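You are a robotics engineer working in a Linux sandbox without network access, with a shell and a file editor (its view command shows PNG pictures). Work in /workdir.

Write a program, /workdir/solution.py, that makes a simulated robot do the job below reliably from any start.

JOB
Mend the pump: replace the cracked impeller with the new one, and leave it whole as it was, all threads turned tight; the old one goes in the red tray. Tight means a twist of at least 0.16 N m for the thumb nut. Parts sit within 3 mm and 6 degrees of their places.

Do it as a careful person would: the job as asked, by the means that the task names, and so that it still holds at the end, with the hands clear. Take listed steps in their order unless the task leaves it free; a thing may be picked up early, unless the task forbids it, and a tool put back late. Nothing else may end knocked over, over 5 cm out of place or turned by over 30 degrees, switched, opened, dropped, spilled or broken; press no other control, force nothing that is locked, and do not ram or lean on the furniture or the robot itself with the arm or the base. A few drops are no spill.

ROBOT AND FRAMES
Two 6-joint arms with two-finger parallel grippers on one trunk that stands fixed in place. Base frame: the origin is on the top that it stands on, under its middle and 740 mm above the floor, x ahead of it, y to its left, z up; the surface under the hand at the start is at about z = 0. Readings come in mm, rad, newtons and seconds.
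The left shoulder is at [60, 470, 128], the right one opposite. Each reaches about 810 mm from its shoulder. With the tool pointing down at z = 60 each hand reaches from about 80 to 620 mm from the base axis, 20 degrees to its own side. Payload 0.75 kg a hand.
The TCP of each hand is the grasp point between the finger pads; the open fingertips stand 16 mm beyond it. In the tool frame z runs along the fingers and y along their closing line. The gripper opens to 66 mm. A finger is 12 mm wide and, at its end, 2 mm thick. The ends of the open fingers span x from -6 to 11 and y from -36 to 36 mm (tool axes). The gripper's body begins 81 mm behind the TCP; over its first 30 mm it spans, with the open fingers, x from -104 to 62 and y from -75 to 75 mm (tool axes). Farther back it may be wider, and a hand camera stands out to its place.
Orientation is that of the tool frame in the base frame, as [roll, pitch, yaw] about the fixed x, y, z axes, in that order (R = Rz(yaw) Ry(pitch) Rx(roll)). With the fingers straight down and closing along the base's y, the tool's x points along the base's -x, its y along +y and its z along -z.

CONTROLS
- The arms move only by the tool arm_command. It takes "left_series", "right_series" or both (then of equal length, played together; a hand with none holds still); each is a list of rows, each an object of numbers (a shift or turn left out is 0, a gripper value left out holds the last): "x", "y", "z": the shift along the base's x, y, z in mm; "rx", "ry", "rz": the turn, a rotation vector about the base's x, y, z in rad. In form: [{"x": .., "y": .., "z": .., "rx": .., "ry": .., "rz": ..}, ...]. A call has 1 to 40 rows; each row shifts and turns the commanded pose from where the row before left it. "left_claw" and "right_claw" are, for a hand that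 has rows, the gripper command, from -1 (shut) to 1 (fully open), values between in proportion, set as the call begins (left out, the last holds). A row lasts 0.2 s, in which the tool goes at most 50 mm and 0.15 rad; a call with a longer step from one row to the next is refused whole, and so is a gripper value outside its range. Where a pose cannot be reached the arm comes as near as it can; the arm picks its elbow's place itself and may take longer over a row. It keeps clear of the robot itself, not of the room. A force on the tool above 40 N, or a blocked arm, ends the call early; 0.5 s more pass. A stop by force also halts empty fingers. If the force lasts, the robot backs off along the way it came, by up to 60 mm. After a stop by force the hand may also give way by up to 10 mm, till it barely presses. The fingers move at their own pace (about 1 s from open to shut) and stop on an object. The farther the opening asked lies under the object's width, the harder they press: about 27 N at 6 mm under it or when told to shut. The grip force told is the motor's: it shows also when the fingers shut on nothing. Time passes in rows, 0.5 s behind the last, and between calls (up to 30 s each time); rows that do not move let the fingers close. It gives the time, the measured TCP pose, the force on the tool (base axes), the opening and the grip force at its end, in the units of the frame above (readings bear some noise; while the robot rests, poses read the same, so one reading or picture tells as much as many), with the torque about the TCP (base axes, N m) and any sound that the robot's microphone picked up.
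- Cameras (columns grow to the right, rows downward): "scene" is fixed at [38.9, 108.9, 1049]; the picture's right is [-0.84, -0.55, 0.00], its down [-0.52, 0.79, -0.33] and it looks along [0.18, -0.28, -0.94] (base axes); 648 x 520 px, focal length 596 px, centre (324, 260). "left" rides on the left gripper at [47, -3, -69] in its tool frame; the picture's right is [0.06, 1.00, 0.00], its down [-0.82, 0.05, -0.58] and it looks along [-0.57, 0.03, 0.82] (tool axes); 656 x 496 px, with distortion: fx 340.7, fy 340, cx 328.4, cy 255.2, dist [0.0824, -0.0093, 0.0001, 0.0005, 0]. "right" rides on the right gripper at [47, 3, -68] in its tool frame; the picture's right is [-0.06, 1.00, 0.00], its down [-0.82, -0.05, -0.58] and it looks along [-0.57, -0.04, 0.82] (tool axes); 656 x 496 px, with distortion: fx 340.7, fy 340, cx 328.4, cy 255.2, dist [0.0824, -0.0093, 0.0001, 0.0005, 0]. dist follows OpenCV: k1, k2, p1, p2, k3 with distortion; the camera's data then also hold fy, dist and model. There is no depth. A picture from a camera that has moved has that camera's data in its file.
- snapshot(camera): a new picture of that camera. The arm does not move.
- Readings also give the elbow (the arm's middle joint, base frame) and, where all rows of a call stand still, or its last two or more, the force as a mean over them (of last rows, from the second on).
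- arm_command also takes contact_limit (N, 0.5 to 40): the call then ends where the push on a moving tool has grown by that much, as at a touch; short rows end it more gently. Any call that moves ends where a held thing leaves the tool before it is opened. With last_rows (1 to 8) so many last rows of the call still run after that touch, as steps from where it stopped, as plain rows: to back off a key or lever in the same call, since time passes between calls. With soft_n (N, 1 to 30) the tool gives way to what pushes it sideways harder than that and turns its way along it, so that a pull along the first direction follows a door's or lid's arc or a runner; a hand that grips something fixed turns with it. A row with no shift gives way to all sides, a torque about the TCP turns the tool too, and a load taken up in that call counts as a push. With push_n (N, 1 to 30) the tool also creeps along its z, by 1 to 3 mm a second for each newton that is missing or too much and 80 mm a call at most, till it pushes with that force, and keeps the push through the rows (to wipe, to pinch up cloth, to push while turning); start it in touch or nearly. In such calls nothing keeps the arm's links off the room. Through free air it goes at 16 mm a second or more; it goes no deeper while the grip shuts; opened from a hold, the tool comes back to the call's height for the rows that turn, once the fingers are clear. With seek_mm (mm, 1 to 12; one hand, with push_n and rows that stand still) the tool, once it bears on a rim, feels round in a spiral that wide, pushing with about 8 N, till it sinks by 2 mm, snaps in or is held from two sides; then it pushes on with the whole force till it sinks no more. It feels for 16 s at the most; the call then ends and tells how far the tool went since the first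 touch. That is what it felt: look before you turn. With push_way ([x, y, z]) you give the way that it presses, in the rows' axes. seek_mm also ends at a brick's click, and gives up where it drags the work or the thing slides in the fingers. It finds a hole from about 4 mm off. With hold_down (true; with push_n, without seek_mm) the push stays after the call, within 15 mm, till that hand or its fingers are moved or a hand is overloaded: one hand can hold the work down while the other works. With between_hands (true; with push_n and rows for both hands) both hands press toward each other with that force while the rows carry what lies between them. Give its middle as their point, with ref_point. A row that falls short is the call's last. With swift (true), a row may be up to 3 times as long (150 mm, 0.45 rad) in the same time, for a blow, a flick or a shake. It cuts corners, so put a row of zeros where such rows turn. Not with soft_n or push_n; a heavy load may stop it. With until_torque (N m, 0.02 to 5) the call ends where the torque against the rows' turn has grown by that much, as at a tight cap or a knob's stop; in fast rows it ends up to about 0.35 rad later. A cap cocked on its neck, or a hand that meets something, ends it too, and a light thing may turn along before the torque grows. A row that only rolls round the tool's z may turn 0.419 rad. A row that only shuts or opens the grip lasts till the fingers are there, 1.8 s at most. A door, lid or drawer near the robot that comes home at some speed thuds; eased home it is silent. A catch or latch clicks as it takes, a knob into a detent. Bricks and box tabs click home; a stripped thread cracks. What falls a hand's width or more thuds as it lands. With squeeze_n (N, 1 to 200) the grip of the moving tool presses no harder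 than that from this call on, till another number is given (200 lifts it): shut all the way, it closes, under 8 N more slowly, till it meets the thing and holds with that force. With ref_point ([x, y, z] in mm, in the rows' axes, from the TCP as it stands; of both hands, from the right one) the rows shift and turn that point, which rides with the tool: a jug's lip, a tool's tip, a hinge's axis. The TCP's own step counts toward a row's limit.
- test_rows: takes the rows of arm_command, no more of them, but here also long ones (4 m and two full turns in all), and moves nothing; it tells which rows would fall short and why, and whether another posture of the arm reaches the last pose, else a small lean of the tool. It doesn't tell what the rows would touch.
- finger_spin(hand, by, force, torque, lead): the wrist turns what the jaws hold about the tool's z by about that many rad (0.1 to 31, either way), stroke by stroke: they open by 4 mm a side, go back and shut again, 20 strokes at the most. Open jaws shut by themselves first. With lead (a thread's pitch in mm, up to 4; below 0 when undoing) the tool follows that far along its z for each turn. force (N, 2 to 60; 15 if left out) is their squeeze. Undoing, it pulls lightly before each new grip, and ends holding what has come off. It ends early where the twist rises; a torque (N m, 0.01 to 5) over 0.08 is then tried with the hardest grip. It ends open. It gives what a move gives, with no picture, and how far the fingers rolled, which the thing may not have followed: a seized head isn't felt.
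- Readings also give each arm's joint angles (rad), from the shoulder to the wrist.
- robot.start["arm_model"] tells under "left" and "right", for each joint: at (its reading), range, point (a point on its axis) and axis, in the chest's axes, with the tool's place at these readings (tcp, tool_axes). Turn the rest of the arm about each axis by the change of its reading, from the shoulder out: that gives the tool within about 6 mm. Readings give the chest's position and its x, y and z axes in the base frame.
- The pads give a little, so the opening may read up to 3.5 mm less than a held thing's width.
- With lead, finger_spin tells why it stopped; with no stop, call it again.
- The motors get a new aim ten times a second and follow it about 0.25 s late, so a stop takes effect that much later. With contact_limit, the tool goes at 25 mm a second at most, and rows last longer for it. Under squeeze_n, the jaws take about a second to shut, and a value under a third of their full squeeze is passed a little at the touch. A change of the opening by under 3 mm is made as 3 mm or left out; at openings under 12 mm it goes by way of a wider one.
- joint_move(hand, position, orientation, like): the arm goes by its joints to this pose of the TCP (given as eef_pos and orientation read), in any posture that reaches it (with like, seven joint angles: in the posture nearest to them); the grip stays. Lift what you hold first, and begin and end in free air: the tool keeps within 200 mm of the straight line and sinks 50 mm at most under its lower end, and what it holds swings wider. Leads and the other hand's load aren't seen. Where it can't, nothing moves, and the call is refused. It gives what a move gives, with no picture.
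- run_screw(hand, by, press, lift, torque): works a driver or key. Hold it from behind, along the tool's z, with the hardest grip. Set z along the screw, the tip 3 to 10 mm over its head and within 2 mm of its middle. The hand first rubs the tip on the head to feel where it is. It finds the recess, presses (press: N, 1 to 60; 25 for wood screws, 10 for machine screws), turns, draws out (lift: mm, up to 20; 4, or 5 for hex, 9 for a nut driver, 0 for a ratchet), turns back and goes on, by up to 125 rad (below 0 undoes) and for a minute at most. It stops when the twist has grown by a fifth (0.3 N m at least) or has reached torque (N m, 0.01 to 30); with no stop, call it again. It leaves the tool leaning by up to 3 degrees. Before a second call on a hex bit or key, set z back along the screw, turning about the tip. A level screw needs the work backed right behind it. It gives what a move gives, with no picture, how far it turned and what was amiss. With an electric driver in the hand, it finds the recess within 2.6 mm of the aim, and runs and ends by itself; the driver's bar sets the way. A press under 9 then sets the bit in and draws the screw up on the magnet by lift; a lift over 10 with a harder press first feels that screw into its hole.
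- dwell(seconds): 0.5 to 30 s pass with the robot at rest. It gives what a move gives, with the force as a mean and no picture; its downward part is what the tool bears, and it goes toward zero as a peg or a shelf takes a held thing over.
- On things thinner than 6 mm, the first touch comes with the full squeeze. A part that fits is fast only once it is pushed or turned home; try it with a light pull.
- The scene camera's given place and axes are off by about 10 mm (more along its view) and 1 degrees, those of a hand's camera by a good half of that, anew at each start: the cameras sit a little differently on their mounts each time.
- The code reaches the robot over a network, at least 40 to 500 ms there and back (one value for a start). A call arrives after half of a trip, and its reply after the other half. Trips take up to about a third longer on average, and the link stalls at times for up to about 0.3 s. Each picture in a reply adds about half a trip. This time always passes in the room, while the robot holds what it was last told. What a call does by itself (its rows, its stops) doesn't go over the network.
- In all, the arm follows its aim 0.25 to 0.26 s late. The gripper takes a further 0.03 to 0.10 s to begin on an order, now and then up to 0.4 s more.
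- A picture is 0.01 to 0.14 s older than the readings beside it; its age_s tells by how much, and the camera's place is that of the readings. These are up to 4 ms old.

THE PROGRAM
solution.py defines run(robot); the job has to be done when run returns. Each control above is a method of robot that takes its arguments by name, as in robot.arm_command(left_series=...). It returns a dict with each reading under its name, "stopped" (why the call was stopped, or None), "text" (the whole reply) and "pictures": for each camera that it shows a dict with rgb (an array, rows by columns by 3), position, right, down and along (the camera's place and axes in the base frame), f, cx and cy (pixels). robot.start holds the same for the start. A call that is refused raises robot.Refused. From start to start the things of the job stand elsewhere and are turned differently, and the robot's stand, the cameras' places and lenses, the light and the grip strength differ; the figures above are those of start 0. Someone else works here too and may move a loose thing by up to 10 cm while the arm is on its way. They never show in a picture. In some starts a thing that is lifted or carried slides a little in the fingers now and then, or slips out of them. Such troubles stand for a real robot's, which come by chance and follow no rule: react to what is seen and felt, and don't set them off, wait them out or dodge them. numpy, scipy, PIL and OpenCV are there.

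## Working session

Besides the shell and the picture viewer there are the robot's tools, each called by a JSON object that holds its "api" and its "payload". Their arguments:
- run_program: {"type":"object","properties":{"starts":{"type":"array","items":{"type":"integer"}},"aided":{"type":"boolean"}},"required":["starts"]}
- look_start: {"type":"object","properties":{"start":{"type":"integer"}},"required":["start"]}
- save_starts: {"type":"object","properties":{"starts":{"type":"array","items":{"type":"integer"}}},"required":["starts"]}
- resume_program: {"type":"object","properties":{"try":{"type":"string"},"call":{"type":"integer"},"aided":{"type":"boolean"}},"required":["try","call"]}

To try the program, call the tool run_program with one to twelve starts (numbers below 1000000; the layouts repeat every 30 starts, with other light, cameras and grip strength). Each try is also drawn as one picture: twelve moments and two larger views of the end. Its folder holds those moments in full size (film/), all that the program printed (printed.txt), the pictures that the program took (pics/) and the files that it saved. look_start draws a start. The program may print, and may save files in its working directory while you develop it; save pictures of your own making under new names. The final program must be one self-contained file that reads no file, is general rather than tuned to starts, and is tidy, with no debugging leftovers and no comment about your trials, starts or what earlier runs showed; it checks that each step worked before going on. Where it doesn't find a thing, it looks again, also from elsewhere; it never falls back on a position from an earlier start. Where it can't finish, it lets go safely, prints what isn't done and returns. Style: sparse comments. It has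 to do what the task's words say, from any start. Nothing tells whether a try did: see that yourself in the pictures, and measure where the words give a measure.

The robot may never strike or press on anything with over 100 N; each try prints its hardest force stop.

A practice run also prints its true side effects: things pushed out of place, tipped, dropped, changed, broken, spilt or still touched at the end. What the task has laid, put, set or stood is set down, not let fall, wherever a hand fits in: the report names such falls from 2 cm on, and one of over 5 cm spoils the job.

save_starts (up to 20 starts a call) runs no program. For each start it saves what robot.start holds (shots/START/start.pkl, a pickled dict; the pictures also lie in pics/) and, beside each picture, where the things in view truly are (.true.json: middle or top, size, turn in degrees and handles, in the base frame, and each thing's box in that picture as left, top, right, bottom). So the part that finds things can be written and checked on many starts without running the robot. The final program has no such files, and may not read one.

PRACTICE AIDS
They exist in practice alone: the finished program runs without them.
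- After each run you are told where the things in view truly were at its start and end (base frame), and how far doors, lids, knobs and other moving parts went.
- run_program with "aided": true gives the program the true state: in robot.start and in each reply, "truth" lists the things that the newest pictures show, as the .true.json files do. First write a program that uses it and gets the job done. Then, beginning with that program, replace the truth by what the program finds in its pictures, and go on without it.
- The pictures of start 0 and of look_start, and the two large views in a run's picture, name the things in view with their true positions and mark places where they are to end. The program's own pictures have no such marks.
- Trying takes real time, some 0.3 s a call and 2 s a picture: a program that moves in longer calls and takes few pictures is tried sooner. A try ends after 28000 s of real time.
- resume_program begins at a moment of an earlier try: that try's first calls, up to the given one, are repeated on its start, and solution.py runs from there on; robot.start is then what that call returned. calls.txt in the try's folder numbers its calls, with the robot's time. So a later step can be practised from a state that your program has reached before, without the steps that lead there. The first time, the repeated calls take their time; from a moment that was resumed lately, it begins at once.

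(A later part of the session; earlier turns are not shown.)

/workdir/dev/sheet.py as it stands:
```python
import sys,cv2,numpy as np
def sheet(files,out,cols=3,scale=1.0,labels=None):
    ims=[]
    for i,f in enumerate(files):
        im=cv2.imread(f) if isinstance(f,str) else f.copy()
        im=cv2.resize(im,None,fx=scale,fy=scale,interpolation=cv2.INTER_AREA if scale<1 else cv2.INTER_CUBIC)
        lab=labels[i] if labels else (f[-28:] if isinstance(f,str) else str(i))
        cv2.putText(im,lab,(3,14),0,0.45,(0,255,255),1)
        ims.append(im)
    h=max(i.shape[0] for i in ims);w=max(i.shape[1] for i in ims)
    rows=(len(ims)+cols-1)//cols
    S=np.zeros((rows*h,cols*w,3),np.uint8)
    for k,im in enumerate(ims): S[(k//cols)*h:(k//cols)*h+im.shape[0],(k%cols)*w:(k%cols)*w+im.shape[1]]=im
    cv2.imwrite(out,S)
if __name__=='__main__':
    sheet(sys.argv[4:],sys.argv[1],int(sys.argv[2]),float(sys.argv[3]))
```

View /workdir/dev/a.png

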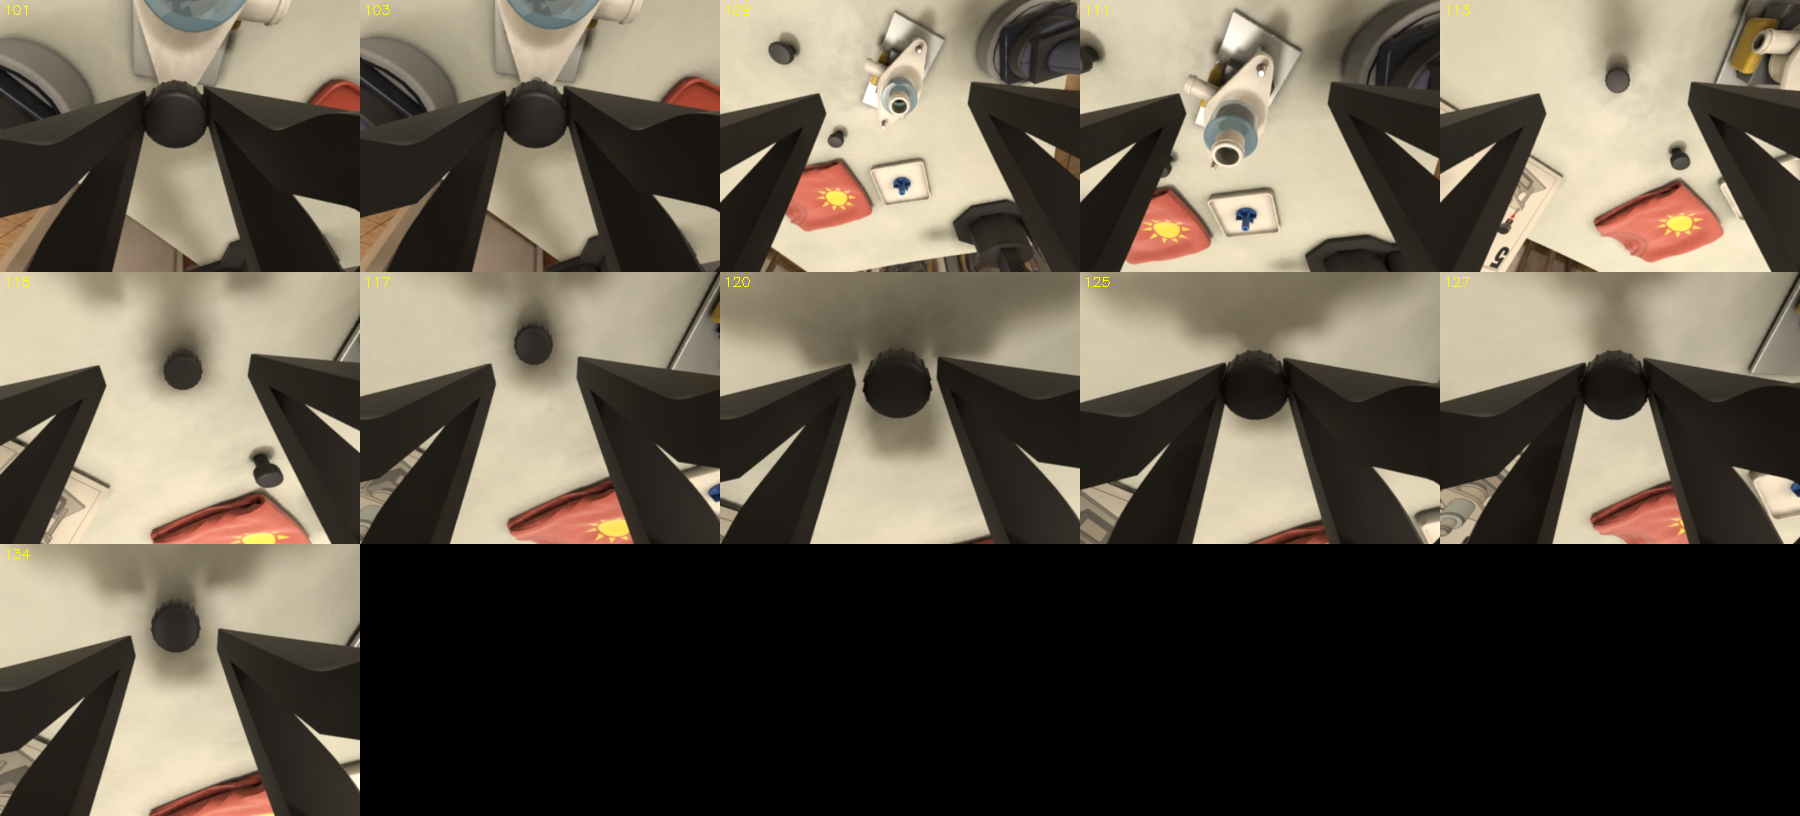

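{"api": "run_program", "payload": {"starts": [192,193,194,195,196,197]}}

```text
start 192: the program ran to its end; ended at 693 s after 443 calls; force stops 0; side effects: none; picture: runs/067_start192/film.png
truly, at the start (base frame, mm): drain pump middle [167.0, 105.0, 49.0], turned -96.0 degrees; new impeller middle [211.0, 328.0, 20.0], turned 180.0 degrees; pump cover middle [161.0, 105.0, 100.0], turned -96.0 degrees; thumb nut middle [167.0, 157.0, 93.0], turned -96.0 degrees; thumb nut middle [156.0, 54.0, 93.0], turned -96.0 degrees; red tray top [167.0, -157.0, 4.0], turned -85.0 degrees; red tray middle [167.0, -157.0, 7.0], turned -85.0 degrees; pump leaflet middle [550.0, -120.0, 133.0], turned -90.0 degrees; small red t-shirt middle [396.0, 254.0, 11.0], its own corners (two of the hem, then the upper outer ends) [[505.0, 281.0, 12.0], [505.0, 207.0, 8.0], [426.0, 188.0, 9.0], [424.0, 319.0, 11.0]], the middle of its top edge [508.0, 259.0, 8.0], 27% lying open; spares tray middle [211.0, 328.0, 7.0], turned -90.0 degrees
truly, at the end (base frame, mm): drain pump middle [155.0, 102.0, 49.0], turned -90.0 degrees; pump cover middle [148.0, 103.0, 100.0], turned -90.0 degrees; shaft cap middle [150.0, 103.0, 96.0], turned -91.0 degrees; thumb nut middle [150.0, 155.0, 93.0], turned 140.0 degrees; thumb nut middle [149.0, 51.0, 93.0], turned 156.0 degrees; cracked impeller middle [167.0, -157.0, 20.0], turned -97.0 degrees; red tray top [167.0, -157.0, 4.0], turned -85.0 degrees; spares tray middle [211.0, 328.0, 7.0], turned -90.0 degrees; small red t-shirt middle [396.0, 254.0, 11.0], its own corners (two of the hem, then the upper outer ends) [[505.0, 281.0, 12.0], [505.0, 207.0, 8.0], [426.0, 188.0, 9.0], [424.0, 319.0, 11.0]],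 the middle of its top edge [508.0, 259.0, 8.0], 27% lying open; red tray middle [167.0, -157.0, 7.0], turned -85.0 degrees
Thumb nut tightened with 0.33 N m.
Thumb nut tightened with 0.35 N m.

start 193: the program ran to its end; ended at 827 s after 441 calls; force stops 0; side effects: none; picture: runs/067_start193/film.png
truly, at the start (base frame, mm): drain pump middle [168.0, 13.0, 49.0], turned -112.0 degrees; new impeller middle [88.0, 237.0, 20.0], turned -164.0 degrees; pump cover middle [163.0, 15.0, 100.0], turned -112.0 degrees; shaft cap middle [163.0, 15.0, 96.0], turned -112.0 degrees; thumb nut middle [182.0, 64.0, 93.0], turned -112.0 degrees; thumb nut middle [144.0, -33.0, 93.0], turned -112.0 degrees; red tray top [74.0, -190.0, 4.0], turned -68.0 degrees; pump leaflet middle [454.0, -166.0, 133.0], turned -89.0 degrees; small red t-shirt middle [296.0, 204.0, 11.0], its own corners (two of the hem, then the upper outer ends) [[405.0, 231.0, 12.0], [405.0, 157.0, 8.0], [326.0, 138.0, 9.0], [324.0, 269.0, 11.0]], the middle of its top edge [408.0, 209.0, 8.0], 27% lying open; red tray middle [74.0, -190.0, 7.0], turned -68.0 degrees; spares tray middle [88.0, 237.0, 7.0], turned -74.0 degrees
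truly, at the end (base frame, mm): drain pump middle [172.0, 16.0, 49.0], turned -112.0 degrees; pump cover middle [167.0, 18.0, 100.0], turned -112.0 degrees; shaft cap middle [167.0, 18.0, 96.0], turned -110.0 degrees; thumb nut middle [186.0, 66.0, 93.0], turned 136.0 degrees; thumb nut middle [148.0, -31.0, 93.0], turned 138.0 degrees; cracked impeller middle [71.0, -188.0, 20.0], turned -118.0 degrees; red tray top [74.0, -190.0, 4.0], turned -68.0 degrees; small red t-shirt middle [296.0, 204.0, 11.0], its own corners (two of the hem, then the upper outer ends) [[405.0, 231.0, 12.0], [405.0, 157.0, 8.0], [326.0, 138.0, 9.0], [324.0, 269.0, 11.0]], the middle of its top edge [408.0, 209.0, 8.0], 27% lying open; spares tray middle [88.0, 237.0, 7.0], turned -74.0 degrees; pump leaflet middle [454.0, -166.0, 133.0], turned -89.0 degrees; red tray middle [74.0, -190.0, 7.0], turned -68.0 degrees
Thumb nut tightened with 0.34 N m.
Thumb nut tightened with 0.36 N m.

start 194: the program ran to its end; ended at 789 s after 465 calls; force stops 0; side effects: none; picture: runs/067_start194/film.png
truly, at the start (base frame, mm): drain pump middle [230.0, -26.0, 49.0], turned -126.0 degrees; new impeller middle [211.0, 255.0, 20.0], turned -167.0 degrees; pump cover middle [226.0, -23.0, 100.0], turned -126.0 degrees; shaft cap middle [226.0, -23.0, 96.0], turned -126.0 degrees; thumb nut middle [256.0, 19.0, 93.0], turned -126.0 degrees; thumb nut middle [196.0, -65.0, 93.0], turned -126.0 degrees; red tray top [191.0, -265.0, 4.0], turned -101.0 degrees; small red t-shirt middle [396.0, 204.0, 11.0], its own corners (two of the hem, then the upper outer ends) [[505.0, 231.0, 12.0], [505.0, 157.0, 8.0], [426.0, 138.0, 9.0], [424.0, 269.0, 11.0]], the middle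 of its top edge [508.0, 209.0, 8.0], 27% lying open; red tray middle [191.0, -265.0, 7.0], turned -101.0 degrees; spares tray middle [211.0, 255.0, 7.0], turned -77.0 degrees; pump leaflet middle [550.0, -170.0, 133.0], turned -90.0 degrees
truly, at the end (base frame, mm): drain pump middle [232.0, -26.0, 49.0], turned -125.0 degrees; pump cover middle [228.0, -22.0, 100.0], turned -124.0 degrees; shaft cap middle [228.0, -23.0, 96.0], turned -133.0 degrees; thumb nut middle [258.0, 20.0, 93.0], turned 125.0 degrees; thumb nut middle [198.0, -66.0, 93.0], turned 149.0 degrees; cracked impeller middle [193.0, -266.0, 20.0], turned -135.0 degrees; red tray top [191.0, -265.0, 4.0], turned -101.0 degrees; spares tray middle [211.0, 255.0, 7.0], turned -77.0 degrees; red tray middle [191.0, -265.0, 7.0], turned -101.0 degrees; small red t-shirt middle [396.0, 204.0, 11.0], its own corners (two of the hem, then the upper outer ends) [[505.0, 231.0, 12.0], [505.0, 157.0, 8.0], [426.0, 138.0, 9.0], [424.0, 269.0, 11.0]], the middle of its top edge [508.0, 209.0, 8.0], 27% lying open; pump leaflet middle [550.0, -170.0, 133.0], turned -90.0 degrees
Trouble: the shaft cap is not where it was.
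Thumb nut tightened with 0.39 N m.
Thumb nut tightened with 0.32 N m.

start 195: the program ran to its end; ended at 798 s after 458 calls; force stops 0; side effects: none; picture: runs/067_start195/film.png
truly, at the start (base frame, mm): drain pump middle [126.0, 86.0, 49.0], turned -109.0 degrees; new impeller middle [203.0, 316.0, 20.0], turned -152.0 degrees; pump cover middle [121.0, 88.0, 100.0], turned -109.0 degrees; thumb nut middle [138.0, 137.0, 93.0], turned -109.0 degrees; thumb nut middle [104.0, 39.0, 93.0], turned -109.0 degrees; red tray top [195.0, -150.0, 4.0], turned -65.0 degrees; red tray middle [195.0, -150.0, 7.0], turned -65.0 degrees; pump leaflet middle [552.0, -112.0, 133.0], turned -90.0 degrees; small red t-shirt middle [396.0, 254.0, 11.0], its own corners (two of the hem, then the upper outer ends) [[505.0, 281.0, 12.0], [505.0, 207.0, 8.0], [426.0, 188.0, 9.0], [424.0, 319.0, 11.0]], the middle of its top edge [508.0, 259.0, 8.0], 27% lying open; spares tray middle [203.0, 316.0, 7.0], turned -62.0 degrees
truly, at the end (base frame, mm): drain pump middle [126.0, 84.0, 49.0], turned -108.0 degrees; new impeller middle [122.0, 86.0, 73.0], turned 172.0 degrees; pump cover middle [121.0, 86.0, 100.0], turned -108.0 degrees; shaft cap middle [121.0, 86.0, 96.0], turned -107.0 degrees; thumb nut middle [137.0, 135.0, 93.0], turned 133.0 degrees; thumb nut middle [105.0, 37.0, 93.0], turned -20.0 degrees; cracked impeller middle [193.0, -149.0, 20.0], turned -125.0 degrees; red tray top [195.0, -150.0, 4.0], turned -65.0 degrees; spares tray middle [203.0, 316.0, 7.0], turned -62.0 degrees; small red t-shirt middle [396.0, 254.0, 11.0], its own corners (two of the hem, then the upper outer ends) [[505.0, 281.0, 12.0], [505.0, 207.0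, 8.0], [426.0, 188.0, 9.0], [424.0, 319.0, 11.0]], the middle of its top edge [508.0, 259.0, 8.0], 27% lying open; red tray middle [195.0, -150.0, 7.0], turned -65.0 degrees
Thumb nut tightened with 0.35 N m.
Thumb nut tightened with 0.31 N m.

start 196: the program ran to its end; ended at 681 s after 460 calls; force stops 0; side effects: none; picture: runs/067_start196/film.png
truly, at the start (base frame, mm): drain pump middle [215.0, 19.0, 49.0], turned -27.0 degrees; new impeller middle [182.0, 269.0, 20.0], turned 151.0 degrees; pump cover middle [213.0, 14.0, 100.0], turned -27.0 degrees; shaft cap middle [213.0, 14.0, 96.0], turned -27.0 degrees; thumb nut middle [167.0, 38.0, 93.0], turned -27.0 degrees; thumb nut middle [259.0, -9.0, 93.0], turned -27.0 degrees; red tray top [202.0, -241.0, 4.0], turned -124.0 degrees; pump leaflet middle [550.0, -170.0, 133.0], turned -90.0 degrees; small red t-shirt middle [396.0, 204.0, 11.0], its own corners (two of the hem, then the upper outer ends) [[505.0, 231.0, 12.0], [505.0, 157.0, 8.0], [426.0, 138.0, 9.0], [424.0, 269.0, 11.0]], the middle of its top edge [508.0, 209.0, 8.0], 27% lying open; red tray middle [202.0, -241.0, 7.0], turned -124.0 degrees; spares tray middle [182.0, 269.0, 7.0], turned -119.0 degrees
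truly, at the end (base frame, mm): drain pump middle [215.0, 17.0, 49.0], turned -27.0 degrees; pump cover middle [213.0, 11.0, 100.0], turned -27.0 degrees; shaft cap middle [213.0, 12.0, 96.0], turned -27.0 degrees; thumb nut middle [167.0, 36.0, 93.0], turned -130.0 degrees; thumb nut middle [259.0, -12.0, 93.0], turned -137.0 degrees; cracked impeller middle [201.0, -243.0, 20.0], turned -44.0 degrees; red tray top [202.0, -241.0, 4.0], turned -124.0 degrees; spares tray middle [182.0, 269.0, 7.0], turned -119.0 degrees; red tray middle [202.0, -241.0, 7.0], turned -124.0 degrees; small red t-shirt middle [396.0, 204.0, 11.0], its own corners (two of the hem, then the upper outer ends) [[505.0, 231.0, 12.0], [505.0, 157.0, 8.0], [426.0, 138.0, 9.0], [424.0, 269.0, 11.0]], the middle of its top edge [508.0, 209.0, 8.0], 27% lying open; pump leaflet middle [550.0, -170.0, 133.0], turned -90.0 degrees
Thumb nut tightened with 0.37 N m.
Thumb nut tightened with 0.36 N m.

start 197: the program ran to its end; ended at 781 s after 459 calls; force stops 0; side effects: none; picture: runs/067_start197/film.png
truly, at the start (base frame, mm): drain pump middle [265.0, 58.0, 49.0], turned -60.0 degrees; new impeller middle [216.0, 257.0, 20.0], turned 177.0 degrees; pump cover middle [260.0, 55.0, 100.0], turned -60.0 degrees; shaft cap middle [260.0, 55.0, 96.0], turned -60.0 degrees; thumb nut middle [234.0, 100.0, 93.0], turned -60.0 degrees; thumb nut middle [286.0, 10.0, 93.0], turned -60.0 degrees; red tray top [211.0, -211.0, 4.0], turned -129.0 degrees; small red t-shirt middle [396.0, 254.0, 11.0], its own corners (two of the hem, then the upper outer ends) [[505.0, 281.0, 12.0], [505.0, 207.0, 8.0], [426.0, 188.0, 9.0], [424.0, 319.0, 11.0]], the middle of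 its top edge [508.0, 259.0, 8.0], 27% lying open; spares tray middle [216.0, 257.0, 7.0], turned -93.0 degrees; pump leaflet middle [550.0, -120.0, 133.0], turned -90.0 degrees; red tray middle [211.0, -211.0, 7.0], turned -129.0 degrees
truly, at the end (base frame, mm): drain pump middle [266.0, 52.0, 49.0], turned -59.0 degrees; pump cover middle [262.0, 49.0, 100.0], turned -59.0 degrees; shaft cap middle [262.0, 49.0, 96.0], turned -59.0 degrees; thumb nut middle [235.0, 94.0, 93.0], turned -172.0 degrees; thumb nut middle [288.0, 5.0, 93.0], turned -171.0 degrees; cracked impeller middle [208.0, -213.0, 20.0], turned -57.0 degrees; red tray top [211.0, -211.0, 4.0], turned -129.0 degrees; spares tray middle [216.0, 257.0, 7.0], turned -93.0 degrees; red tray middle [211.0, -211.0, 7.0], turned -129.0 degrees; small red t-shirt middle [396.0, 254.0, 11.0], its own corners (two of the hem, then the upper outer ends) [[505.0, 281.0, 12.0], [505.0, 207.0, 8.0], [426.0, 188.0, 9.0], [424.0, 319.0, 11.0]], the middle of its top edge [508.0, 259.0, 8.0], 27% lying open
Thumb nut tightened with 0.39 N m.
Thumb nut tightened with 0.37 N m.
```

```bash
cd /workdir/dev; cat turns.py | head -30; sed -n 87,470p ../solution.py
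```

```text
import sys,re,glob
for f in sys.argv[1:]:
    tot=None; last=0; out=[]
    for l in open(f):
        if '== fit thumb' in l or 'end;' in l or '== take off' in l:
            if tot is not None and out: print(f.split('/')[1],kind,'turns %.2f'%(tot/6.283),' '.join(out))
            tot=0 if 'thumb' in l else None; last=0; out=[]; kind=l.split('==')[-1].strip()[:4]; tw=[]
        if tot is None: continue
        m=re.search(r'roll (\S+) at (\S+) twist (\S+) push (\S+) op (\S+)',l)
        if m:
            a=float(m[2])
            if float(m[5])<28: tot+=abs(last-a) if (out or kind=='fit ') else abs(-2.8-a)
            if float(m[3])>.15: out.append('[%s]'%m[3])
            last=a
        m=re.search(r'measure thumb nut sc (\S+) (\S+)',l)
        if m and m[2]!='None': out.append('%.1f'%(float(m[2])-(6.1-tot/6.283 if kind=='fit ' else tot/6.283)))
# ---------------------------------------------------------------- shapes

def ring(r, x=0., n=32):
    a = np.arange(n) * 2 * np.pi / n
    r *= 1 + (n > 12) * (np.pi / n) ** 2 / 3
    return np.c_[x + r * np.cos(a), r * np.sin(a)]


def rect(x0, x1, y0, y1):
    return np.array([[x0, y0], [x1, y0], [x1, y1], [x0, y1]], float)


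def lozenge(big, small, d):
    a = np.arccos((big - small) / d)
    end, side = np.linspace(-a, a, 11), np.linspace(a, np.pi - a, 7)
    half = np.r_[np.c_[d + small * np.cos(end), small * np.sin(end)], big * np.c_[np.cos(side), np.sin(side)]]
    return np.r_[half, -half]


class Solid:
    """A convex prism.

    edges: b, t, s for its bottom, top and side edges where they form the silhouette, in capitals
    for creases too. dark: 1 if it is darker than what lies behind it, -1 if brighter.
    """

    def __init__(self, polygon, z0, z1, edges='bts', dark=0, top=None, hides=True):
        n = len(polygon)
        i = np.arange(n)
        j = (i + 1) % n
        V = np.r_[np.c_[polygon, np.full(n, z0)], np.c_[polygon if top is None else top, np.full(n, z1)]]
        self.corners, self.dark, self.hides = V, dark, hides
        self.normals = np.r_[unit(np.cross(V[j] - V[i], V[i + n] - V[i])), [-UP, UP]]
        self.depths = (self.normals * V[np.r_[i, 0, n]]).sum(1)
        kinds = dict(b=(i, j, i, i * 0 + n), t=(i + n, j + n, i, i * 0 + n + 1), s=(i, i + n, i, (i - 1) % n))
        self.edges = np.concatenate([np.c_[np.transpose(kinds[k.lower()]), np.full(n, k.isupper())] for k in edges])

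    def moved(self, T):
        new = object.__new__(Solid)
        normals = self.normals @ T[:3, :3].T
        vars(new).update(vars(self), corners=apply(T, self.corners), normals=normals,
                         depths=self.depths + normals @ T[:3, 3])
        return new


def moved(shape, T):
    return [solid.moved(T) for solid in shape]


def blank(shape):
    """The same shape without edges: it only hides what is behind it."""
    shape = moved(shape, pose())
    for solid in shape:
        solid.edges = solid.edges[:0]
    return shape


def circle(r, z, dark=0, x=0.):
    return Solid(ring(r, x), z - .05, z, 'T', dark, hides=False)


def bore(r):
    return circle(r, 0, 1).moved(pose(R=DOWN))


def fingers(opening, length=41.3):
    shape = []
    for side in (-1, 1):
        def section(back):
            y = sorted(side * (opening / 2 + np.array([.1007 * back, 1.62 + .446 * back])))
            return rect(-1.8 - .362 * back, 8.15 + .201 * back, *y)
        shape.append(Solid(section(length), 16 - length, 16, 'ts', 1, top=section(0)))
    return shape


STUD_X, STUD_TOP, SHAFT_TOP = 52., 91.5, 97.
THREAD = 6.2
PITCH = 1.

PUMP = [Solid(rect(-69.7, 69.7, -39.6, 39.6), 3, 6.8, 'bt'),
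        Solid(rect(-31.7, 31.7, -25.9, 25.9), 11, 40.2, 'Ts'),
        Solid(rect(-20.8, 20.8, 25.9, 37.2), 11.7, 41.2),
        Solid(rect(-22, 22, -26.4, -25.9), 15.9, 35.3, hides=False),
        Solid(ring(26.8), 50.9, 71.8, 'bs'),
        Solid(ring(7.9, n=24), 20, 50, 's').moved(pose([8, 0, 63.1], turn([-np.pi / 2, 0, 0]))),
        circle(25.9, 72.2, 1), circle(24.5, 72.2, -1), circle(23.6, 72.1, 1),
        Solid(ring(2.65, n=16), 72, 95.8, 'ts'),
        Solid(rect(-59, 59, -8.5, 8.5), 65.5, 71.3)]
for stud in (-STUD_X, STUD_X):
    PUMP += [Solid(ring(5.1, stud, 6), 4, 65.5, 's'), Solid(ring(2.95, stud, 16), 72, 90.6, 'ts')]
COVER = [Solid(lozenge(28.4, 9.4, STUD_X), 0, 6), Solid(ring(20.9), 6, 36.5, 'Ts'),
         Solid(ring(11.1), 36.5, 52, 's'), Solid(ring(11.6), 52.4, 54.4, 'ts'), circle(8.3, 56.3, 1),
         circle(3.7, 6.05, x=-STUD_X), circle(3.7, 6.05, x=STUD_X)]
NUT = [Solid(ring(7.6), 0, 19.7, 'bs', 1), Solid(ring(13.7), 19.7, 29, dark=1),
       Solid(ring(13.7), 29, 30.4, 'ts', 1, top=ring(13)), bore(3.2)]
CAP = [Solid(ring(7.5), 0, 13.2)]
IMPELLER = [Solid(ring(21), 0, 1.5), Solid(ring(7.15), 12, 30.4, 'Ts'), circle(3.27, 30.6, 1), bore(3.27)]
TRAY = np.array([130., 120.])
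TRAY_FLOOR = 4.


# ---------------------------------------------------------------- vision

CELL = 4.
GRID = np.stack(np.meshgrid(np.arange(-120, 560, CELL), np.arange(-520, 520, CELL), indexing='ij'), -1)


def far(T):
    return np.linalg.norm(GRID - T[:2, 3], axis=2)


def covers(mask, T):
    return mask[far(T) < CELL].any()


def disc(radius):
    return cv2.getStructuringElement(cv2.MORPH_ELLIPSE, (2 * int(radius / CELL) + 1,) * 2)


def hidden(shape, eye, points, margin):
    out = np.zeros(len(points), bool)
    for solid in shape:
        if solid.hides:
            rate = (points - eye) @ solid.normals.T
            t = (solid.depths - margin - solid.normals @ eye) / np.where(abs(rate) < 1e-9, 1e-9, rate)
            out |= np.where(rate < 0, t, 0).max(1) < np.where(rate >= 0, t, 1).min(1).clip(max=1)
    return out


class Picture:
    """A camera picture. pose places the camera; screen holds what blocks its view, in camera axes."""

    def __init__(self, data):
        self.rgb = np.ascontiguousarray(data['rgb'][:, :, :3])
        self.size = np.array(self.rgb.shape[1::-1])
        self.focal = np.array([data['f'], data.get('fy', data['f'])])
        self.centre = np.array([data['cx'], data['cy']]) - .5
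        self.dist = np.array(data.get('dist', np.zeros(5)), float)
        axes = np.column_stack([data['right'], data['down'], data['along']])
        self.pose = pose(data['position'], Rotation.from_matrix(axes).as_matrix())
        self.tone = np.log(cv2.GaussianBlur(self.rgb.astype(np.float32), (0, 0), .7) + 40)
        self.screen = []
        self.maps = {}

    def project(self, points):
        z = np.maximum(points[..., 2], 1.)
        x, y = points[..., 0] / z, points[..., 1] / z
        k1, k2, p1, p2, k3 = self.dist
        r = np.minimum(x * x + y * y, 2.5)
        g = 1 + r * (k1 + r * (k2 + r * k3))
        return np.stack([x * g + 2 * p1 * x * y + p2 * (r + 2 * x * x),
                         y * g + p1 * (r + 2 * y * y) + 2 * p2 * x * y], -1) * self.focal + self.centre

    def shows(self, points, uv):
        return (points[..., 2] > 15) & (uv > 3).all(-1) & (uv < self.size - 4).all(-1)

    def sees(self, points):
        """Which of these points (camera axes) are in the picture and not behind the screen."""
        return self.shows(points, self.project(points)) & ~hidden(self.screen, np.zeros(3), points, -.5)

    def block(self, shape, T):
        self.screen += [solid for solid in moved(shape, inv(self.pose) @ T) if solid.corners[:, 2].min() > 15]

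    def rays(self, uv):
        flat = (np.asarray(uv, float).reshape(-1, 1, 2) - self.centre) / self.focal
        flat = cv2.undistortPoints(flat, np.eye(3), self.dist).reshape(-1, 2)
        return np.c_[flat, np.ones(len(flat))]

    def ground(self, uv, z):
        rays, eye = self.rays(uv) @ self.pose[:3, :3].T, self.pose[:3, 3]
        return eye + rays * (z - eye[2]) / np.minimum(rays[:, 2:], -.05)

    @staticmethod
    def sample(image, uv, how=cv2.INTER_LINEAR):
        return cv2.remap(image, uv.astype(np.float32), None, how, borderMode=cv2.BORDER_REPLICATE)

    @cached_property
    def slopes(self):
        gx, gy = (cv2.Sobel(self.tone, cv2.CV_32F, *d, scale=.125) for d in ((1, 0), (0, 1)))
        best = (gx * gx + gy * gy).argmax(2)[..., None]
        return np.take_along_axis(gx, best, 2)[..., 0], np.take_along_axis(gy, best, 2)[..., 0]

    @cached_property
    def colours(self):
        """Masks by colour, with the pale table as white."""
        log = np.log(cv2.GaussianBlur(self.rgb.astype(np.float32), (0, 0), 1) + 6)
        light = log.mean(2)
        paleness = light - 3 * np.maximum(np.ptp(log, axis=2) - .3, 0)
        r, g, b = np.moveaxis(log - np.median(log[paleness >= np.percentile(paleness, 70)], axis=0), 2, 0)
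        light, hue = (r + g + b) / 3, np.hypot(r - g, g - b)
        smooth = cv2.blur(np.hypot(*self.slopes), (3, 3)) < .022
        masks = dict(red=(r - g > .4) & (r - g > 2 * (g - b)) & (light > -1.7),
                     brown=(r - g > .15) & (g - b > .15) & (r - g < 2 * (g - b)) & (light < -.25),
                     blue=(b - r > .11) & (g - r > .01) & (b - g > .01) & ((light > -.9) | (b - r > .45)),
                     green=(g - r > .25) & (g - b > .2),
                     black=(light < -.65) & (hue < .3),
                     table=(hue < .13) & (light > -.85) & smooth)
        return {name: mask.astype(np.uint8) for name, mask in masks.items()}

    def silhouette(self, shape):
        mask = np.zeros(self.rgb.shape[:2], np.uint8)
        for solid in shape:
            points = np.r_[solid.corners, solid.corners[solid.edges[:, :2]].mean(1)]
            cv2.fillConvexPoly(mask, cv2.convexHull(self.project(points).astype(np.int32)), 1)
        return mask

    @property
    def unscreened(self):
        return cv2.erode(1 - self.silhouette(self.screen), np.ones((9, 9), np.uint8))

    def plan(self, colour, z=0.):
        """Seen from above: which cells of the grid are in view, and which of them have this colour."""
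        points = apply(inv(self.pose), np.dstack([GRID, np.full(GRID.shape[:2], z)]))
        uv = self.project(points)
        seen = self.shows(points, uv) & (self.sample(self.unscreened, uv, cv2.INTER_NEAREST) > 0)
        seen &= np.hypot(points[..., 0], points[..., 1]) < 1.4 * points[..., 2]
        return seen, seen & (self.sample(self.colours[colour] * np.float32(1), uv) > .6)

    def blobs(self, colour, z, least, most):
        """Places of the patches of one colour whose area, in mm2 across the line of sight, is in range."""
        mask = cv2.morphologyEx(self.colours[colour] & self.unscreened, cv2.MORPH_CLOSE, np.ones((3, 3), np.uint8))
        thin = int(2.5 * self.focal[0] / self.pose[2, 3])
        mask = cv2.morphologyEx(mask, cv2.MORPH_OPEN, np.ones((2 * thin + 1,) * 2, np.uint8))
        count, _, stats, middles = cv2.connectedComponentsWithStats(mask)
        if count < 2:
            return []
        places = self.ground(middles[1:], z)
        local = apply(inv(self.pose), places)
        areas = stats[1:, cv2.CC_STAT_AREA] * local[:, 2] ** 3 / np.linalg.norm(local, axis=1) / self.focal.prod()
        steep = np.hypot(*(places - self.pose[:3, 3])[:, :2].T) < 1.3 * self.pose[2, 3]
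        return list(places[steep & (areas > least) & (areas < most) & (stats[1:, cv2.CC_STAT_AREA] > 12)])

    def share(self, colour, shape, T):
        """How much of a shape's silhouette has this colour."""
        mask = self.silhouette(moved(shape, inv(self.pose) @ T)) & self.unscreened
        return (mask & self.colours[colour]).sum() / max(mask.sum(), 1)

    def brightness(self, points):
        return np.median(self.sample(self.tone, self.project(apply(inv(self.pose), points))[None])[..., 1])

    def clutter(self, points, shape):
        """The shares of these points that are seen against something other than table or shape, and unseen."""
        known = cv2.dilate(self.silhouette(moved(shape, inv(self.pose))), np.ones((15, 15), np.uint8))
        points = apply(inv(self.pose), points)[None]
        uv = self.project(points)
        seen = self.shows(points, uv) & (self.sample(self.unscreened & ~known, uv, cv2.INTER_NEAREST) > 0)
        return np.mean(seen & (self.sample(self.colours['table'], uv, cv2.INTER_NEAREST) == 0)), np.mean(~seen)

    def outline(self, shape, T, spacing=4.):
        """Visible edge points of a shape at T (camera axes): points, pixels, outward normals, contrast signs."""
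        eye, rows = inv(T)[:3, 3], []
        for solid in (solid for solid in shape if len(solid.edges)):
            front = solid.normals @ eye > solid.depths
            a, b = front[solid.edges[:, 2]], front[solid.edges[:, 3]]
            keep = (a != b) | (a & b & (solid.edges[:, 4] > 0))
            edges, rim = solid.edges[keep], (a != b)[keep]
            uv = self.project(apply(T, solid.corners))
            lengths = np.minimum(np.linalg.norm(uv[edges[:, 0]] - uv[edges[:, 1]], axis=1), 800)
            n = np.diff(np.floor(np.r_[0, np.cumsum(lengths)] / spacing + .5)).astype(int)
            e = np.repeat(np.arange(len(edges)), n)
            t = (np.arange(len(e)) - np.repeat(np.cumsum(n) - n, n) + .5) / n[e]
            A, B = solid.corners[edges[e, 0]], solid.corners[edges[e, 1]]
            rows.append(np.c_[A + (B - A) * t[:, None], B - A,
                              solid.normals[edges[e, 2]] + solid.normals[edges[e, 3]], rim[e] * solid.dark])
        rows = np.concatenate(rows)
        rows = rows[self.sees(apply(T, rows[:, :3]))]
        rows = rows[~hidden(shape, eye, rows[:, :3], .25)]
        uv = self.project(apply(T, rows[:, :3]))
        along = unit(self.project(apply(T, rows[:, :3] + .2 * unit(rows[:, 3:6]))) - uv)
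        normals = along[:, ::-1] * [1, -1]
        outward = self.project(apply(T, rows[:, :3] + .2 * rows[:, 6:9])) - uv
        return rows[:, :3], uv, normals * np.where((outward * normals).sum(1) < 0, -1, 1)[:, None], rows[:, 9]

    def edges_across(self, uv, normals, dark, reach):
        """Offsets and weights of the strongest few edges along each normal."""
        d = np.arange(-reach - 1, reach + 1.01, .5)
        line, along = uv[:, None] + d[:, None] * normals[:, None], (normals[:, ::-1] * [-1, 1])[:, None]
        profile = sum(self.sample(self.tone, line + k * along) for k in (-1.3, 0, 1.3)) / 3
        change = profile[:, 2:] - profile[:, :-2]
        light = change.mean(2)
        strength = np.hypot(light, 1.5 * np.linalg.norm(change - light[..., None], axis=2))
        strength[dark[:, None] * light < 0] = 0
        a, b, c = strength[:, :-2], strength[:, 1:-1], strength[:, 2:]
        peaks = np.where((b > a) & (b >= c) & (b > .012), b, 0)
        offsets = np.where(peaks > 0, d[2:-2] + .25 * (a - c) / np.minimum(a - 2 * b + c, -1e-9), 0)
        best = np.argsort(-peaks, 1)[:, :4]
        peaks = np.take_along_axis(peaks, best, 1)
        weights = peaks ** 2 / (peaks ** 2 + .04 ** 2) * np.sqrt(peaks / np.maximum(peaks[:, :1], 1e-9))
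        return np.take_along_axis(offsets, best, 1), weights

    def fit(self, shape, T, spread, pivot, reaches=(10, 6, 4, 3)):
        """Refine T to the edges; spread is how far it may shift and turn in the axes of pivot.

        Returns the share of the outline that found an edge, and the pose.
        """
        start, back, x = inv(self.pose) @ T @ pivot, inv(pivot), np.zeros(6)
        stiffness, probes = 1 / np.array(spread, float) ** 2, np.diag([.05, .05, .05, 1e-3, 1e-3, 1e-3])

        def placed(x):
            return start @ pose(x[:3], turn(x[3:])) @ back

        for reach in reaches:
            points, uv, normals, dark = self.outline(shape, placed(x))
            if len(points) < 12:
                return 0., T
            offsets, weights = self.edges_across(uv, normals, dark, reach)
            x0 = x
            J = np.column_stack([((self.project(apply(placed(x0 + h), points)) - uv) * normals).sum(1) / h.sum()
                                 for h in probes])
            for width in np.geomspace(.45 * reach, max(.15 * reach, .6), 8):
                misses = offsets - (J @ (x - x0))[:, None]
                votes = weights * np.exp(-.5 * (misses / width) ** 2)
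                total = votes.sum(1)
                trust = total / (total + .15) / (6 * width ** 2)
                miss = (votes * misses).sum(1) / (total + 1e-9)
                x = x + np.linalg.solve(J.T @ (J * trust[:, None]) + np.diag(stiffness),
                                        J.T @ (trust * miss) - stiffness * x)
        return float(np.mean(total > .25)), self.pose @ placed(x)

    def edge_maps(self, cell):
        if cell not in self.maps:
            gx, gy = self.slopes
            size = np.hypot(gx, gy) + 1e-6
            strength, (w, h), maps = size ** 2 / (size ** 2 + .025 ** 2), self.size // cell, []
            for a in np.arange(16) * np.pi / 8:
                match = np.maximum((gx * np.cos(a) + gy * np.sin(a)) / size, 0).astype(np.float32)
                edge = cv2.dilate(strength * cv2.pow(match, 8), np.ones((cell + 1, cell + 1), np.uint8))
                edge = cv2.resize(edge[:h * cell, :w * cell], (w, h), interpolation=cv2.INTER_AREA)
                maps.append(cv2.GaussianBlur(edge, (0, 0), .7))
            maps += [np.maximum(maps[k], maps[k + 8]) for k in range(8)]
            self.maps[cell] = np.array([m - .6 * cv2.blur(m, (9, 9)) for m in maps])
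        return self.maps[cell]

    def seek(self, shape, guesses, radius, count, cell=2, level=False):
        """Slide each guess over the picture by up to radius pixels; returns the best few poses.

        level: slide it at its own height rather than across the line of sight.
        """
        n, found = int(radius / cell), []
        maps = np.pad(self.edge_maps(cell), ((0, 0), (n + 1, n + 1), (n + 1, n + 1)))
        for T in guesses:
            points, uv, normals, dark = self.outline(shape, inv(self.pose) @ T, 2.5 * cell)
            if len(points) < 12:
                continue
            way = np.round(np.arctan2(normals[:, 1], normals[:, 0]) * 8 / np.pi).astype(int)
            way = np.where(dark > 0, way % 16, np.where(dark < 0, (way + 8) % 16, 16 + way % 8))
            score = np.zeros((2 * n + 1, 2 * n + 1), np.float32)
            for k, (u, v) in zip(way, ((uv + .5) / cell).astype(int) + 1):
                score += maps[k, v:v + 2 * n + 1, u:u + 2 * n + 1]
            middle = apply(T, points.mean(0))
            local = apply(inv(self.pose), middle)
            for _ in range(2):
                v, u = np.unravel_index(score.argmax(), score.shape)
                there = self.project(local) + (np.array([u, v]) - n) * cell
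                there = self.ground(there, middle[2])[0] if level else apply(self.pose, self.rays(there)[0] * local[2])
                found.append((score[v, u] / (len(way) + 20), pose(there - middle) @ T))
                score[max(v - 3, 0):v + 4, max(u - 3, 0):u + 4] = -1
        return [T for _, T in sorted(found, key=lambda f: -f[0])[:count]]

    def best(self, shape, guesses, spread, pivot, reaches=(10, 6, 4, 3)):
        fits = [self.fit(shape, T, spread, pivot, reaches) for T in guesses]
        return max(fits, key=lambda f: f[0], default=(0., None))

    def tray(self, last=None):
        """Where the red tray is: a red rectangle of its size with no red around. Less will do where it last was."""
        seen, red = self.plan('red', 10.)
        cells, best = np.moveaxis(np.mgrid[-30:31, -30:31], 0, -1) * CELL, (1.3, None)
        likely = np.zeros(seen.shape) if last is None else np.exp(-.5 * (far(last) / 12) ** 2)

        def mean(image, mask):
            return cv2.filter2D(np.float32(image), -1, np.float32(mask / mask.sum()), borderType=cv2.BORDER_CONSTANT)

        for angle in np.radians(np.arange(0, 180, 10)):
            beyond = (abs(cells @ rz(angle)[:2, :2]) - TRAY / 2).max(2)
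            inside, band = beyond < -3, (beyond > 3) & (beyond < 18)
            score = .4 * likely + sum(mean(np.where(good, 1, -2 * seen), mask) / (.85 * mean(seen, mask) + .15)
                                      for good, mask in ((red, inside), (seen & ~red, band)))
            score *= np.minimum(mean(red, inside), mean(seen, band)) > .4 - .3 * likely
            at = np.unravel_index(score.argmax(), score.shape)
            if score[at] > best[0]:
                best = score[at], pose([*GRID[at], 0], rz(angle))
        return best[1]
```

```bash
cd /workdir/dev; cat harness.py; cat build.py; cat x8.py; cat ed.py
```

```text
import pickle,time,traceback,copy,sys,shutil
import numpy as np
import main
from main import *
np.set_printoptions(precision=1,suppress=True,linewidth=220)
def state(o): return {k:v for k,v in vars(o).items() if k!='robot'}
Arm.__getstate__=state; Job.__getstate__=state
class Rec:
    def __init__(s,robot):
        s.r=robot; s.start=robot.start; s.Refused=robot.Refused; s.n=0; s.truth=robot.start.get('truth'); s.t=robot.start['time_s']; s.job=None; s.log=[]
    def __getattr__(s,k):
        f=getattr(s.r,k)
        def g(**kw):
            try: r=f(**kw)
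            except s.r.Refused as e: s.n+=1; P('REFUSED',k,e); raise
            s.n+=1; s.t=r.get('time_s',s.t)
            if k=='snapshot':
                s.truth=r.get('truth'); j=s.job; fr=j.free; j.free=None
                s.log.append(dict(n=s.n,cam=kw['camera'],job=pickle.dumps(j),truth=s.truth,fits=[],data={a:b for a,b in r['pictures'][kw['camera']].items() if a!='rgb'},stack=[x.name for x in traceback.extract_stack() if 'main' in x.filename])); j.free=fr
            odd=[l[:200] for l in r['text'].split('\n') if l.strip() and not l.startswith(('left_','right_','chest','time_s','stops so far','left joints allow','right joints allow'))]
            odd=[l for l in odd if k!='snapshot' or 'heard' in l]
            if odd: P('!!',k,odd)
            return r
        return g
R=None
def P(*a):
    with open('log.txt','a') as f: print('%3d %4.0f'%(R.n,R.t),*a,file=f)
def both(*a): P('##',*a); print(R.n,*a,flush=True)
main.print=both
def tr(*names): return ' '.join('%s%s/%d/%d'%(t['name'][:7].replace(' ','_'),[int(v) for v in t['centre']],t['yaw'],t['tilt']) for t in (R.truth or []) if 'tilt' in t and any(n in t['name'] for n in names)).replace(', ',',')
def key(part): return {'thumb nut':'nut','cover':'cover','shaft cap':'cap','cracked impeller':'cracked','new impeller':'new'}[part.name]
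def hook(cls,name,after=None,before=None):
    f=getattr(cls,name)
    def g(self,*a,**k):
        if before: before(self,*a,**k)
        r=f(self,*a,**k)
        if after: after(self,r,*a,**k)
        return r
    setattr(cls,name,g)
LAST=[0.]
def on_best(self,r,shape,*a,**k):
    LAST[0]=r[0]
    if R.log and r[1] is not None: R.log[-1]['fits'].append((r[0],self.outline(shape,inv(self.pose)@r[1])[1].astype(np.float32)))
def on_match(self,r,picture,part,*a,**k):
    if r:
        sc=picture.fit(part.shape,r[0],[.01]*6,pose(),(3,))[0]; on_best(picture,(sc,r[0]),part.shape)
        P('   match',part.name,r[0][:3,3],'yaw %.0f tilt %.0f sc %.2f share %.2f'%(np.degrees(yaw(r[0])),np.degrees(tilt(r[0])),sc,picture.share(part.colour,part.shape,r[0])),tr(key(part)))
    else: P('   match',part.name,'NONE',tr(key(part)))
def hold(a): return 'hold %s tilt %.1f'%(a.hold[:3,3],np.degrees(np.arctan2(a.hold[0,2],-a.hold[2,2])))
MOVES=[]
def install():
    def pre_send(s,aims,**k): s._pre=(s.q.copy(),s.aim.copy(),s.lag.copy())
    def post_send(s,r,aims,**k): MOVES.append(dict(n=R.n,side=s.side,q0=s._pre[0],aim0=s._pre[1],lag=s._pre[2],aims=np.array(aims),q=s.q.copy(),push=s.push,part=s.part and s.part.name,opts=k,stack=[x.name for x in traceback.extract_stack() if 'main' in x.filename]))
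    hook(Arm,'send',post_send,pre_send)
    hook(Picture,'best',on_best)
    hook(Job,'match',on_match)
    hook(Job,'look',lambda s,r,arm,*a,**k:P('   look',arm.side[0],'sc %.2f'%LAST[0],s.pump[:3,3],'yaw %.1f tilt %.1f'%tuple(np.degrees([yaw(s.pump),tilt(s.pump)])),'tcp',arm.at()[:3,3],tr('drain')))
    hook(Job,'measure',lambda s,r,pic,part,*a:P('   measure',part.name,'sc %.2f'%LAST[0],r if r is None else round(r,2),'believed %.2f'%part.rise,tr(key(part))))
    hook(Job,'check_hold',lambda s,r,arm,*a:P('   check_hold sc %.2f'%LAST[0],hold(arm),'op',arm.opening,tr(key(arm.part))))
    hook(Arm,'calibrate',lambda s,r,*a:P('   calibrate',s.side,'%.2f'%LAST[0],s.camera[:3,3],np.degrees(Rotation.from_matrix(s.camera[:3,:3]).as_euler('xyz')),'offset',np.degrees(s.offset)))
    N=[0]
    def pre_settle(s,T,point=PAD,**k): N[0]=R.n,s.error(T,point)
    hook(Arm,'settle',lambda s,r,T,point=PAD,**k:R.n>N[0][0] and P('   settle %d'%(R.n-N[0][0]),N[0][1]*[1,1,1,57,57,57],'->',s.error(T,point)*[1,1,1,57,57,57]),pre_settle)
    for name in('dip',):
        hook(Arm,name,lambda s,r,dz,name=name,**k:P('   %s %.1f z %.1f push %.1f op %.1f'%(name,dz,s.at()[2,3],s.push,s.opening)))
    for name in('move','travel'):
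        hook(Arm,name,lambda s,r,T,*a,name=name,**k:P('   %s'%name,T[:3,3],'err',s.error(T)*[1,1,1,57,57,57],'push %.1f'%s.push))
    hook(Arm,'roll_to',lambda s,r,a,**k:P('   roll %.2f at %.2f twist %.2f push %.1f op %.1f'%(a,s.q[ROLL],s.twist,s.push,s.opening)))
    for name in('find_pump','approach','grip','lift','release','set_down','find_tray','insert','search','unscrew','screw','bear_down','scene','carry','back_off','push_home','tighten','recover','check_seat','hold_down','pull_cap','stand_up','shift'):
        if hasattr(Job,name): hook(Job,name,before=lambda s,*a,name=name,**k:P(' ',name))
    hook(Job,'held_rise',lambda s,r,arm:sys._getframe(2).f_code.co_name=='push_home' and P('   held_rise %.1f'%r))
    hook(Picture,'tray',lambda s,r,*a:P('   tray',r if r is None else r[:2,3],tr('red tray')))
    hook(Job,'roomy_roll',lambda s,r,*a:P('   roomy',r))
    hook(Job,'free_spot',lambda s,r,*a:P('  spot',r[:2,3]))
    def checkpoint(s,action,part):
        P('== %s %s'%(action,part.name)); pickle.dump(s,open('state%d.pkl'%R.n,'wb')); pickle.dump(R.log,open('looks.pkl','wb'))
        if R.left is not None:
            R.left-=1
            if R.left<0: raise KeyboardInterrupt
    hook(Job,'perform',before=checkpoint)
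def upgrade(job):
    vars(job).setdefault('missing',None); vars(job).setdefault('stuck',None)
    fresh=object.__new__(Job); real=main.Arm; main.Arm=lambda r,side,*a:job.arms[side=='right']; Job.__init__(fresh,None); main.Arm=real; job.feet=fresh.feet
    for p,f in zip(job.parts,fresh.parts):
        for k,v in vars(f).items():
            if k not in ('fitted','rise','T','floor','stances') or k not in vars(p): setattr(p,k,v)
def run(robot,resume=None,n=0,steps=None,script=None):
    global R
    first=R is None
    R=Rec(robot); R.left=steps; MOVES.clear()
    if first: install()
    shutil.copy('/workdir/dev/main.py','main_used.py')
    if resume:
        import glob
        job=pickle.load(open(glob.glob('/workdir/runs/%s/state%d.pkl'%(resume,n))[0],'rb')); R.n=n
        job.robot=R; job.todo=[t for t in job.todo if t[0]!='tighten']
        for a in job.arms: a.robot=R; vars(a).setdefault('adrift',False); vars(a).setdefault('sounds',[]); vars(a).setdefault('grasp',a.hold)
        Job.survey=lambda s:None
        upgrade(job); job.sounds=job.arms[1].sounds=job.arms[0].sounds
    else: job=Job(R)
    R.job=job; t=time.time()
    try:
        if script: exec(open('/workdir/dev/'+script).read(),dict(globals(),job=job,R=R))
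        else: type(main.run)(main.run.__code__,dict(vars(main),Job=lambda robot:job))(R)
    except KeyboardInterrupt: pass
    except Exception: both(traceback.format_exc()[-700:])
    finally:
        pickle.dump(MOVES,open('moves.pkl','wb')); pickle.dump(R.log,open('looks.pkl','wb')); pickle.dump(job,open('state%d.pkl'%R.n,'wb'))
        both('end; real %.0f s, pictures %d'%(time.time()-t,len(R.log)),'todo',len(job.todo))
import sys,glob
src=''.join(open(f).read() for f in sorted(glob.glob('/workdir/dev/src/*.py')))
open('/workdir/dev/main.py','w').write(src)
mode=sys.argv[1] if len(sys.argv)>1 else 'none'
if mode=='clean': open('/workdir/solution.py','w').write(src)
elif mode=='dev':
    open('/workdir/solution.py','w').write("import sys\nsys.path.insert(0,'/workdir/dev')\nimport harness\ndef run(robot): harness.run(robot,%s)\n"%','.join(sys.argv[2:]))
import main
main.THREAD=5.3
job.perform('take off',job.nuts[1] if job.todo[0][1] is job.nuts[1] else job.nuts[0])
main.THREAD=6.2
job.perform(*job.todo[1])
def edit(p,pairs):
    p='/workdir/dev/src/'+p; s=open(p).read()
    for a,b in pairs:
        if isinstance(a,tuple):
            i=s.index(a[0]); j=s.index(a[1],i) if a[1] else len(s); s=s[:i]+b+s[j:]
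        else:
            assert s.count(a)==1,(s.count(a),a); s=s.replace(a,b)
    open(p,'w').write(s)
```

```bash
cd /workdir/dev; cat > pics.py <<'E'
import glob,os
def pics(d):
    d='/workdir/runs/'+d
    calls=[int(l.split()[0]) for l in open(d+'/calls.txt') if 'snapshot' in l]
    F=sorted(glob.glob(d+'/pics/*.png'),key=lambda f:int(os.path.basename(f).split('_')[0]))[-len(calls):]
    return dict(zip(calls,F))
E
python - <<'E'
from pics import pics
import cv2,numpy as np
from sheet import sheet
P=pics('066_start180'); print([n for n in P if 150<n<192])
ims=[];lab=[]
for n in [n for n in P if 158<n<192][2:9]+[194,197,203,209,215]:
    a=cv2.imread(P[n])[40:300,210:470]
    a=(255*(a/255.)**.65).astype(np.uint8)
    ims.append(cv2.resize(a,(440,440),interpolation=cv2.INTER_CUBIC)); lab.append(str(n))
sheet(ims,'a.png',4,1,lab)
E
ls -d ../runs/*/looks.pkl | wc -l; ls -d ../runs/*/looks.pkl | tail -70 | cut -d/ -f3 | tr '\n' ' '
```

```text
[152, 154, 157, 162, 164, 170, 172, 174, 177, 181, 183, 185, 191]
82
024_start12 024_start60 024_start61 024_start64 024_start65 024_start66 024_start67 024_start68 024_start69 024_start71 024_start73 024_start74 025_start68 026_start68 027_start68 028_start68 029_start68 030_start68 031_start105 031_start106 031_start107 031_start109 031_start110 031_start112 031_start113 031_start114 031_start115 031_start94 031_start95 031_start98 032_start109 033_start98 034_start98 035_start98 036_start98 037_start98 038_start98 039_start109 040_start109 041_start98 042_start98 043_start98 044_start107 044_start109 044_start110 044_start81 044_start86 044_start87 044_start88 044_start89 044_start90 044_start91 044_start93 044_start98 046_start93 047_start93 048_start93 049_start93 050_start93 051_start93 052_start109 053_start109 054_start109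 057_start144 058_start145 059_start144 059_start145 060_start145 062_start163 064_start163 
```

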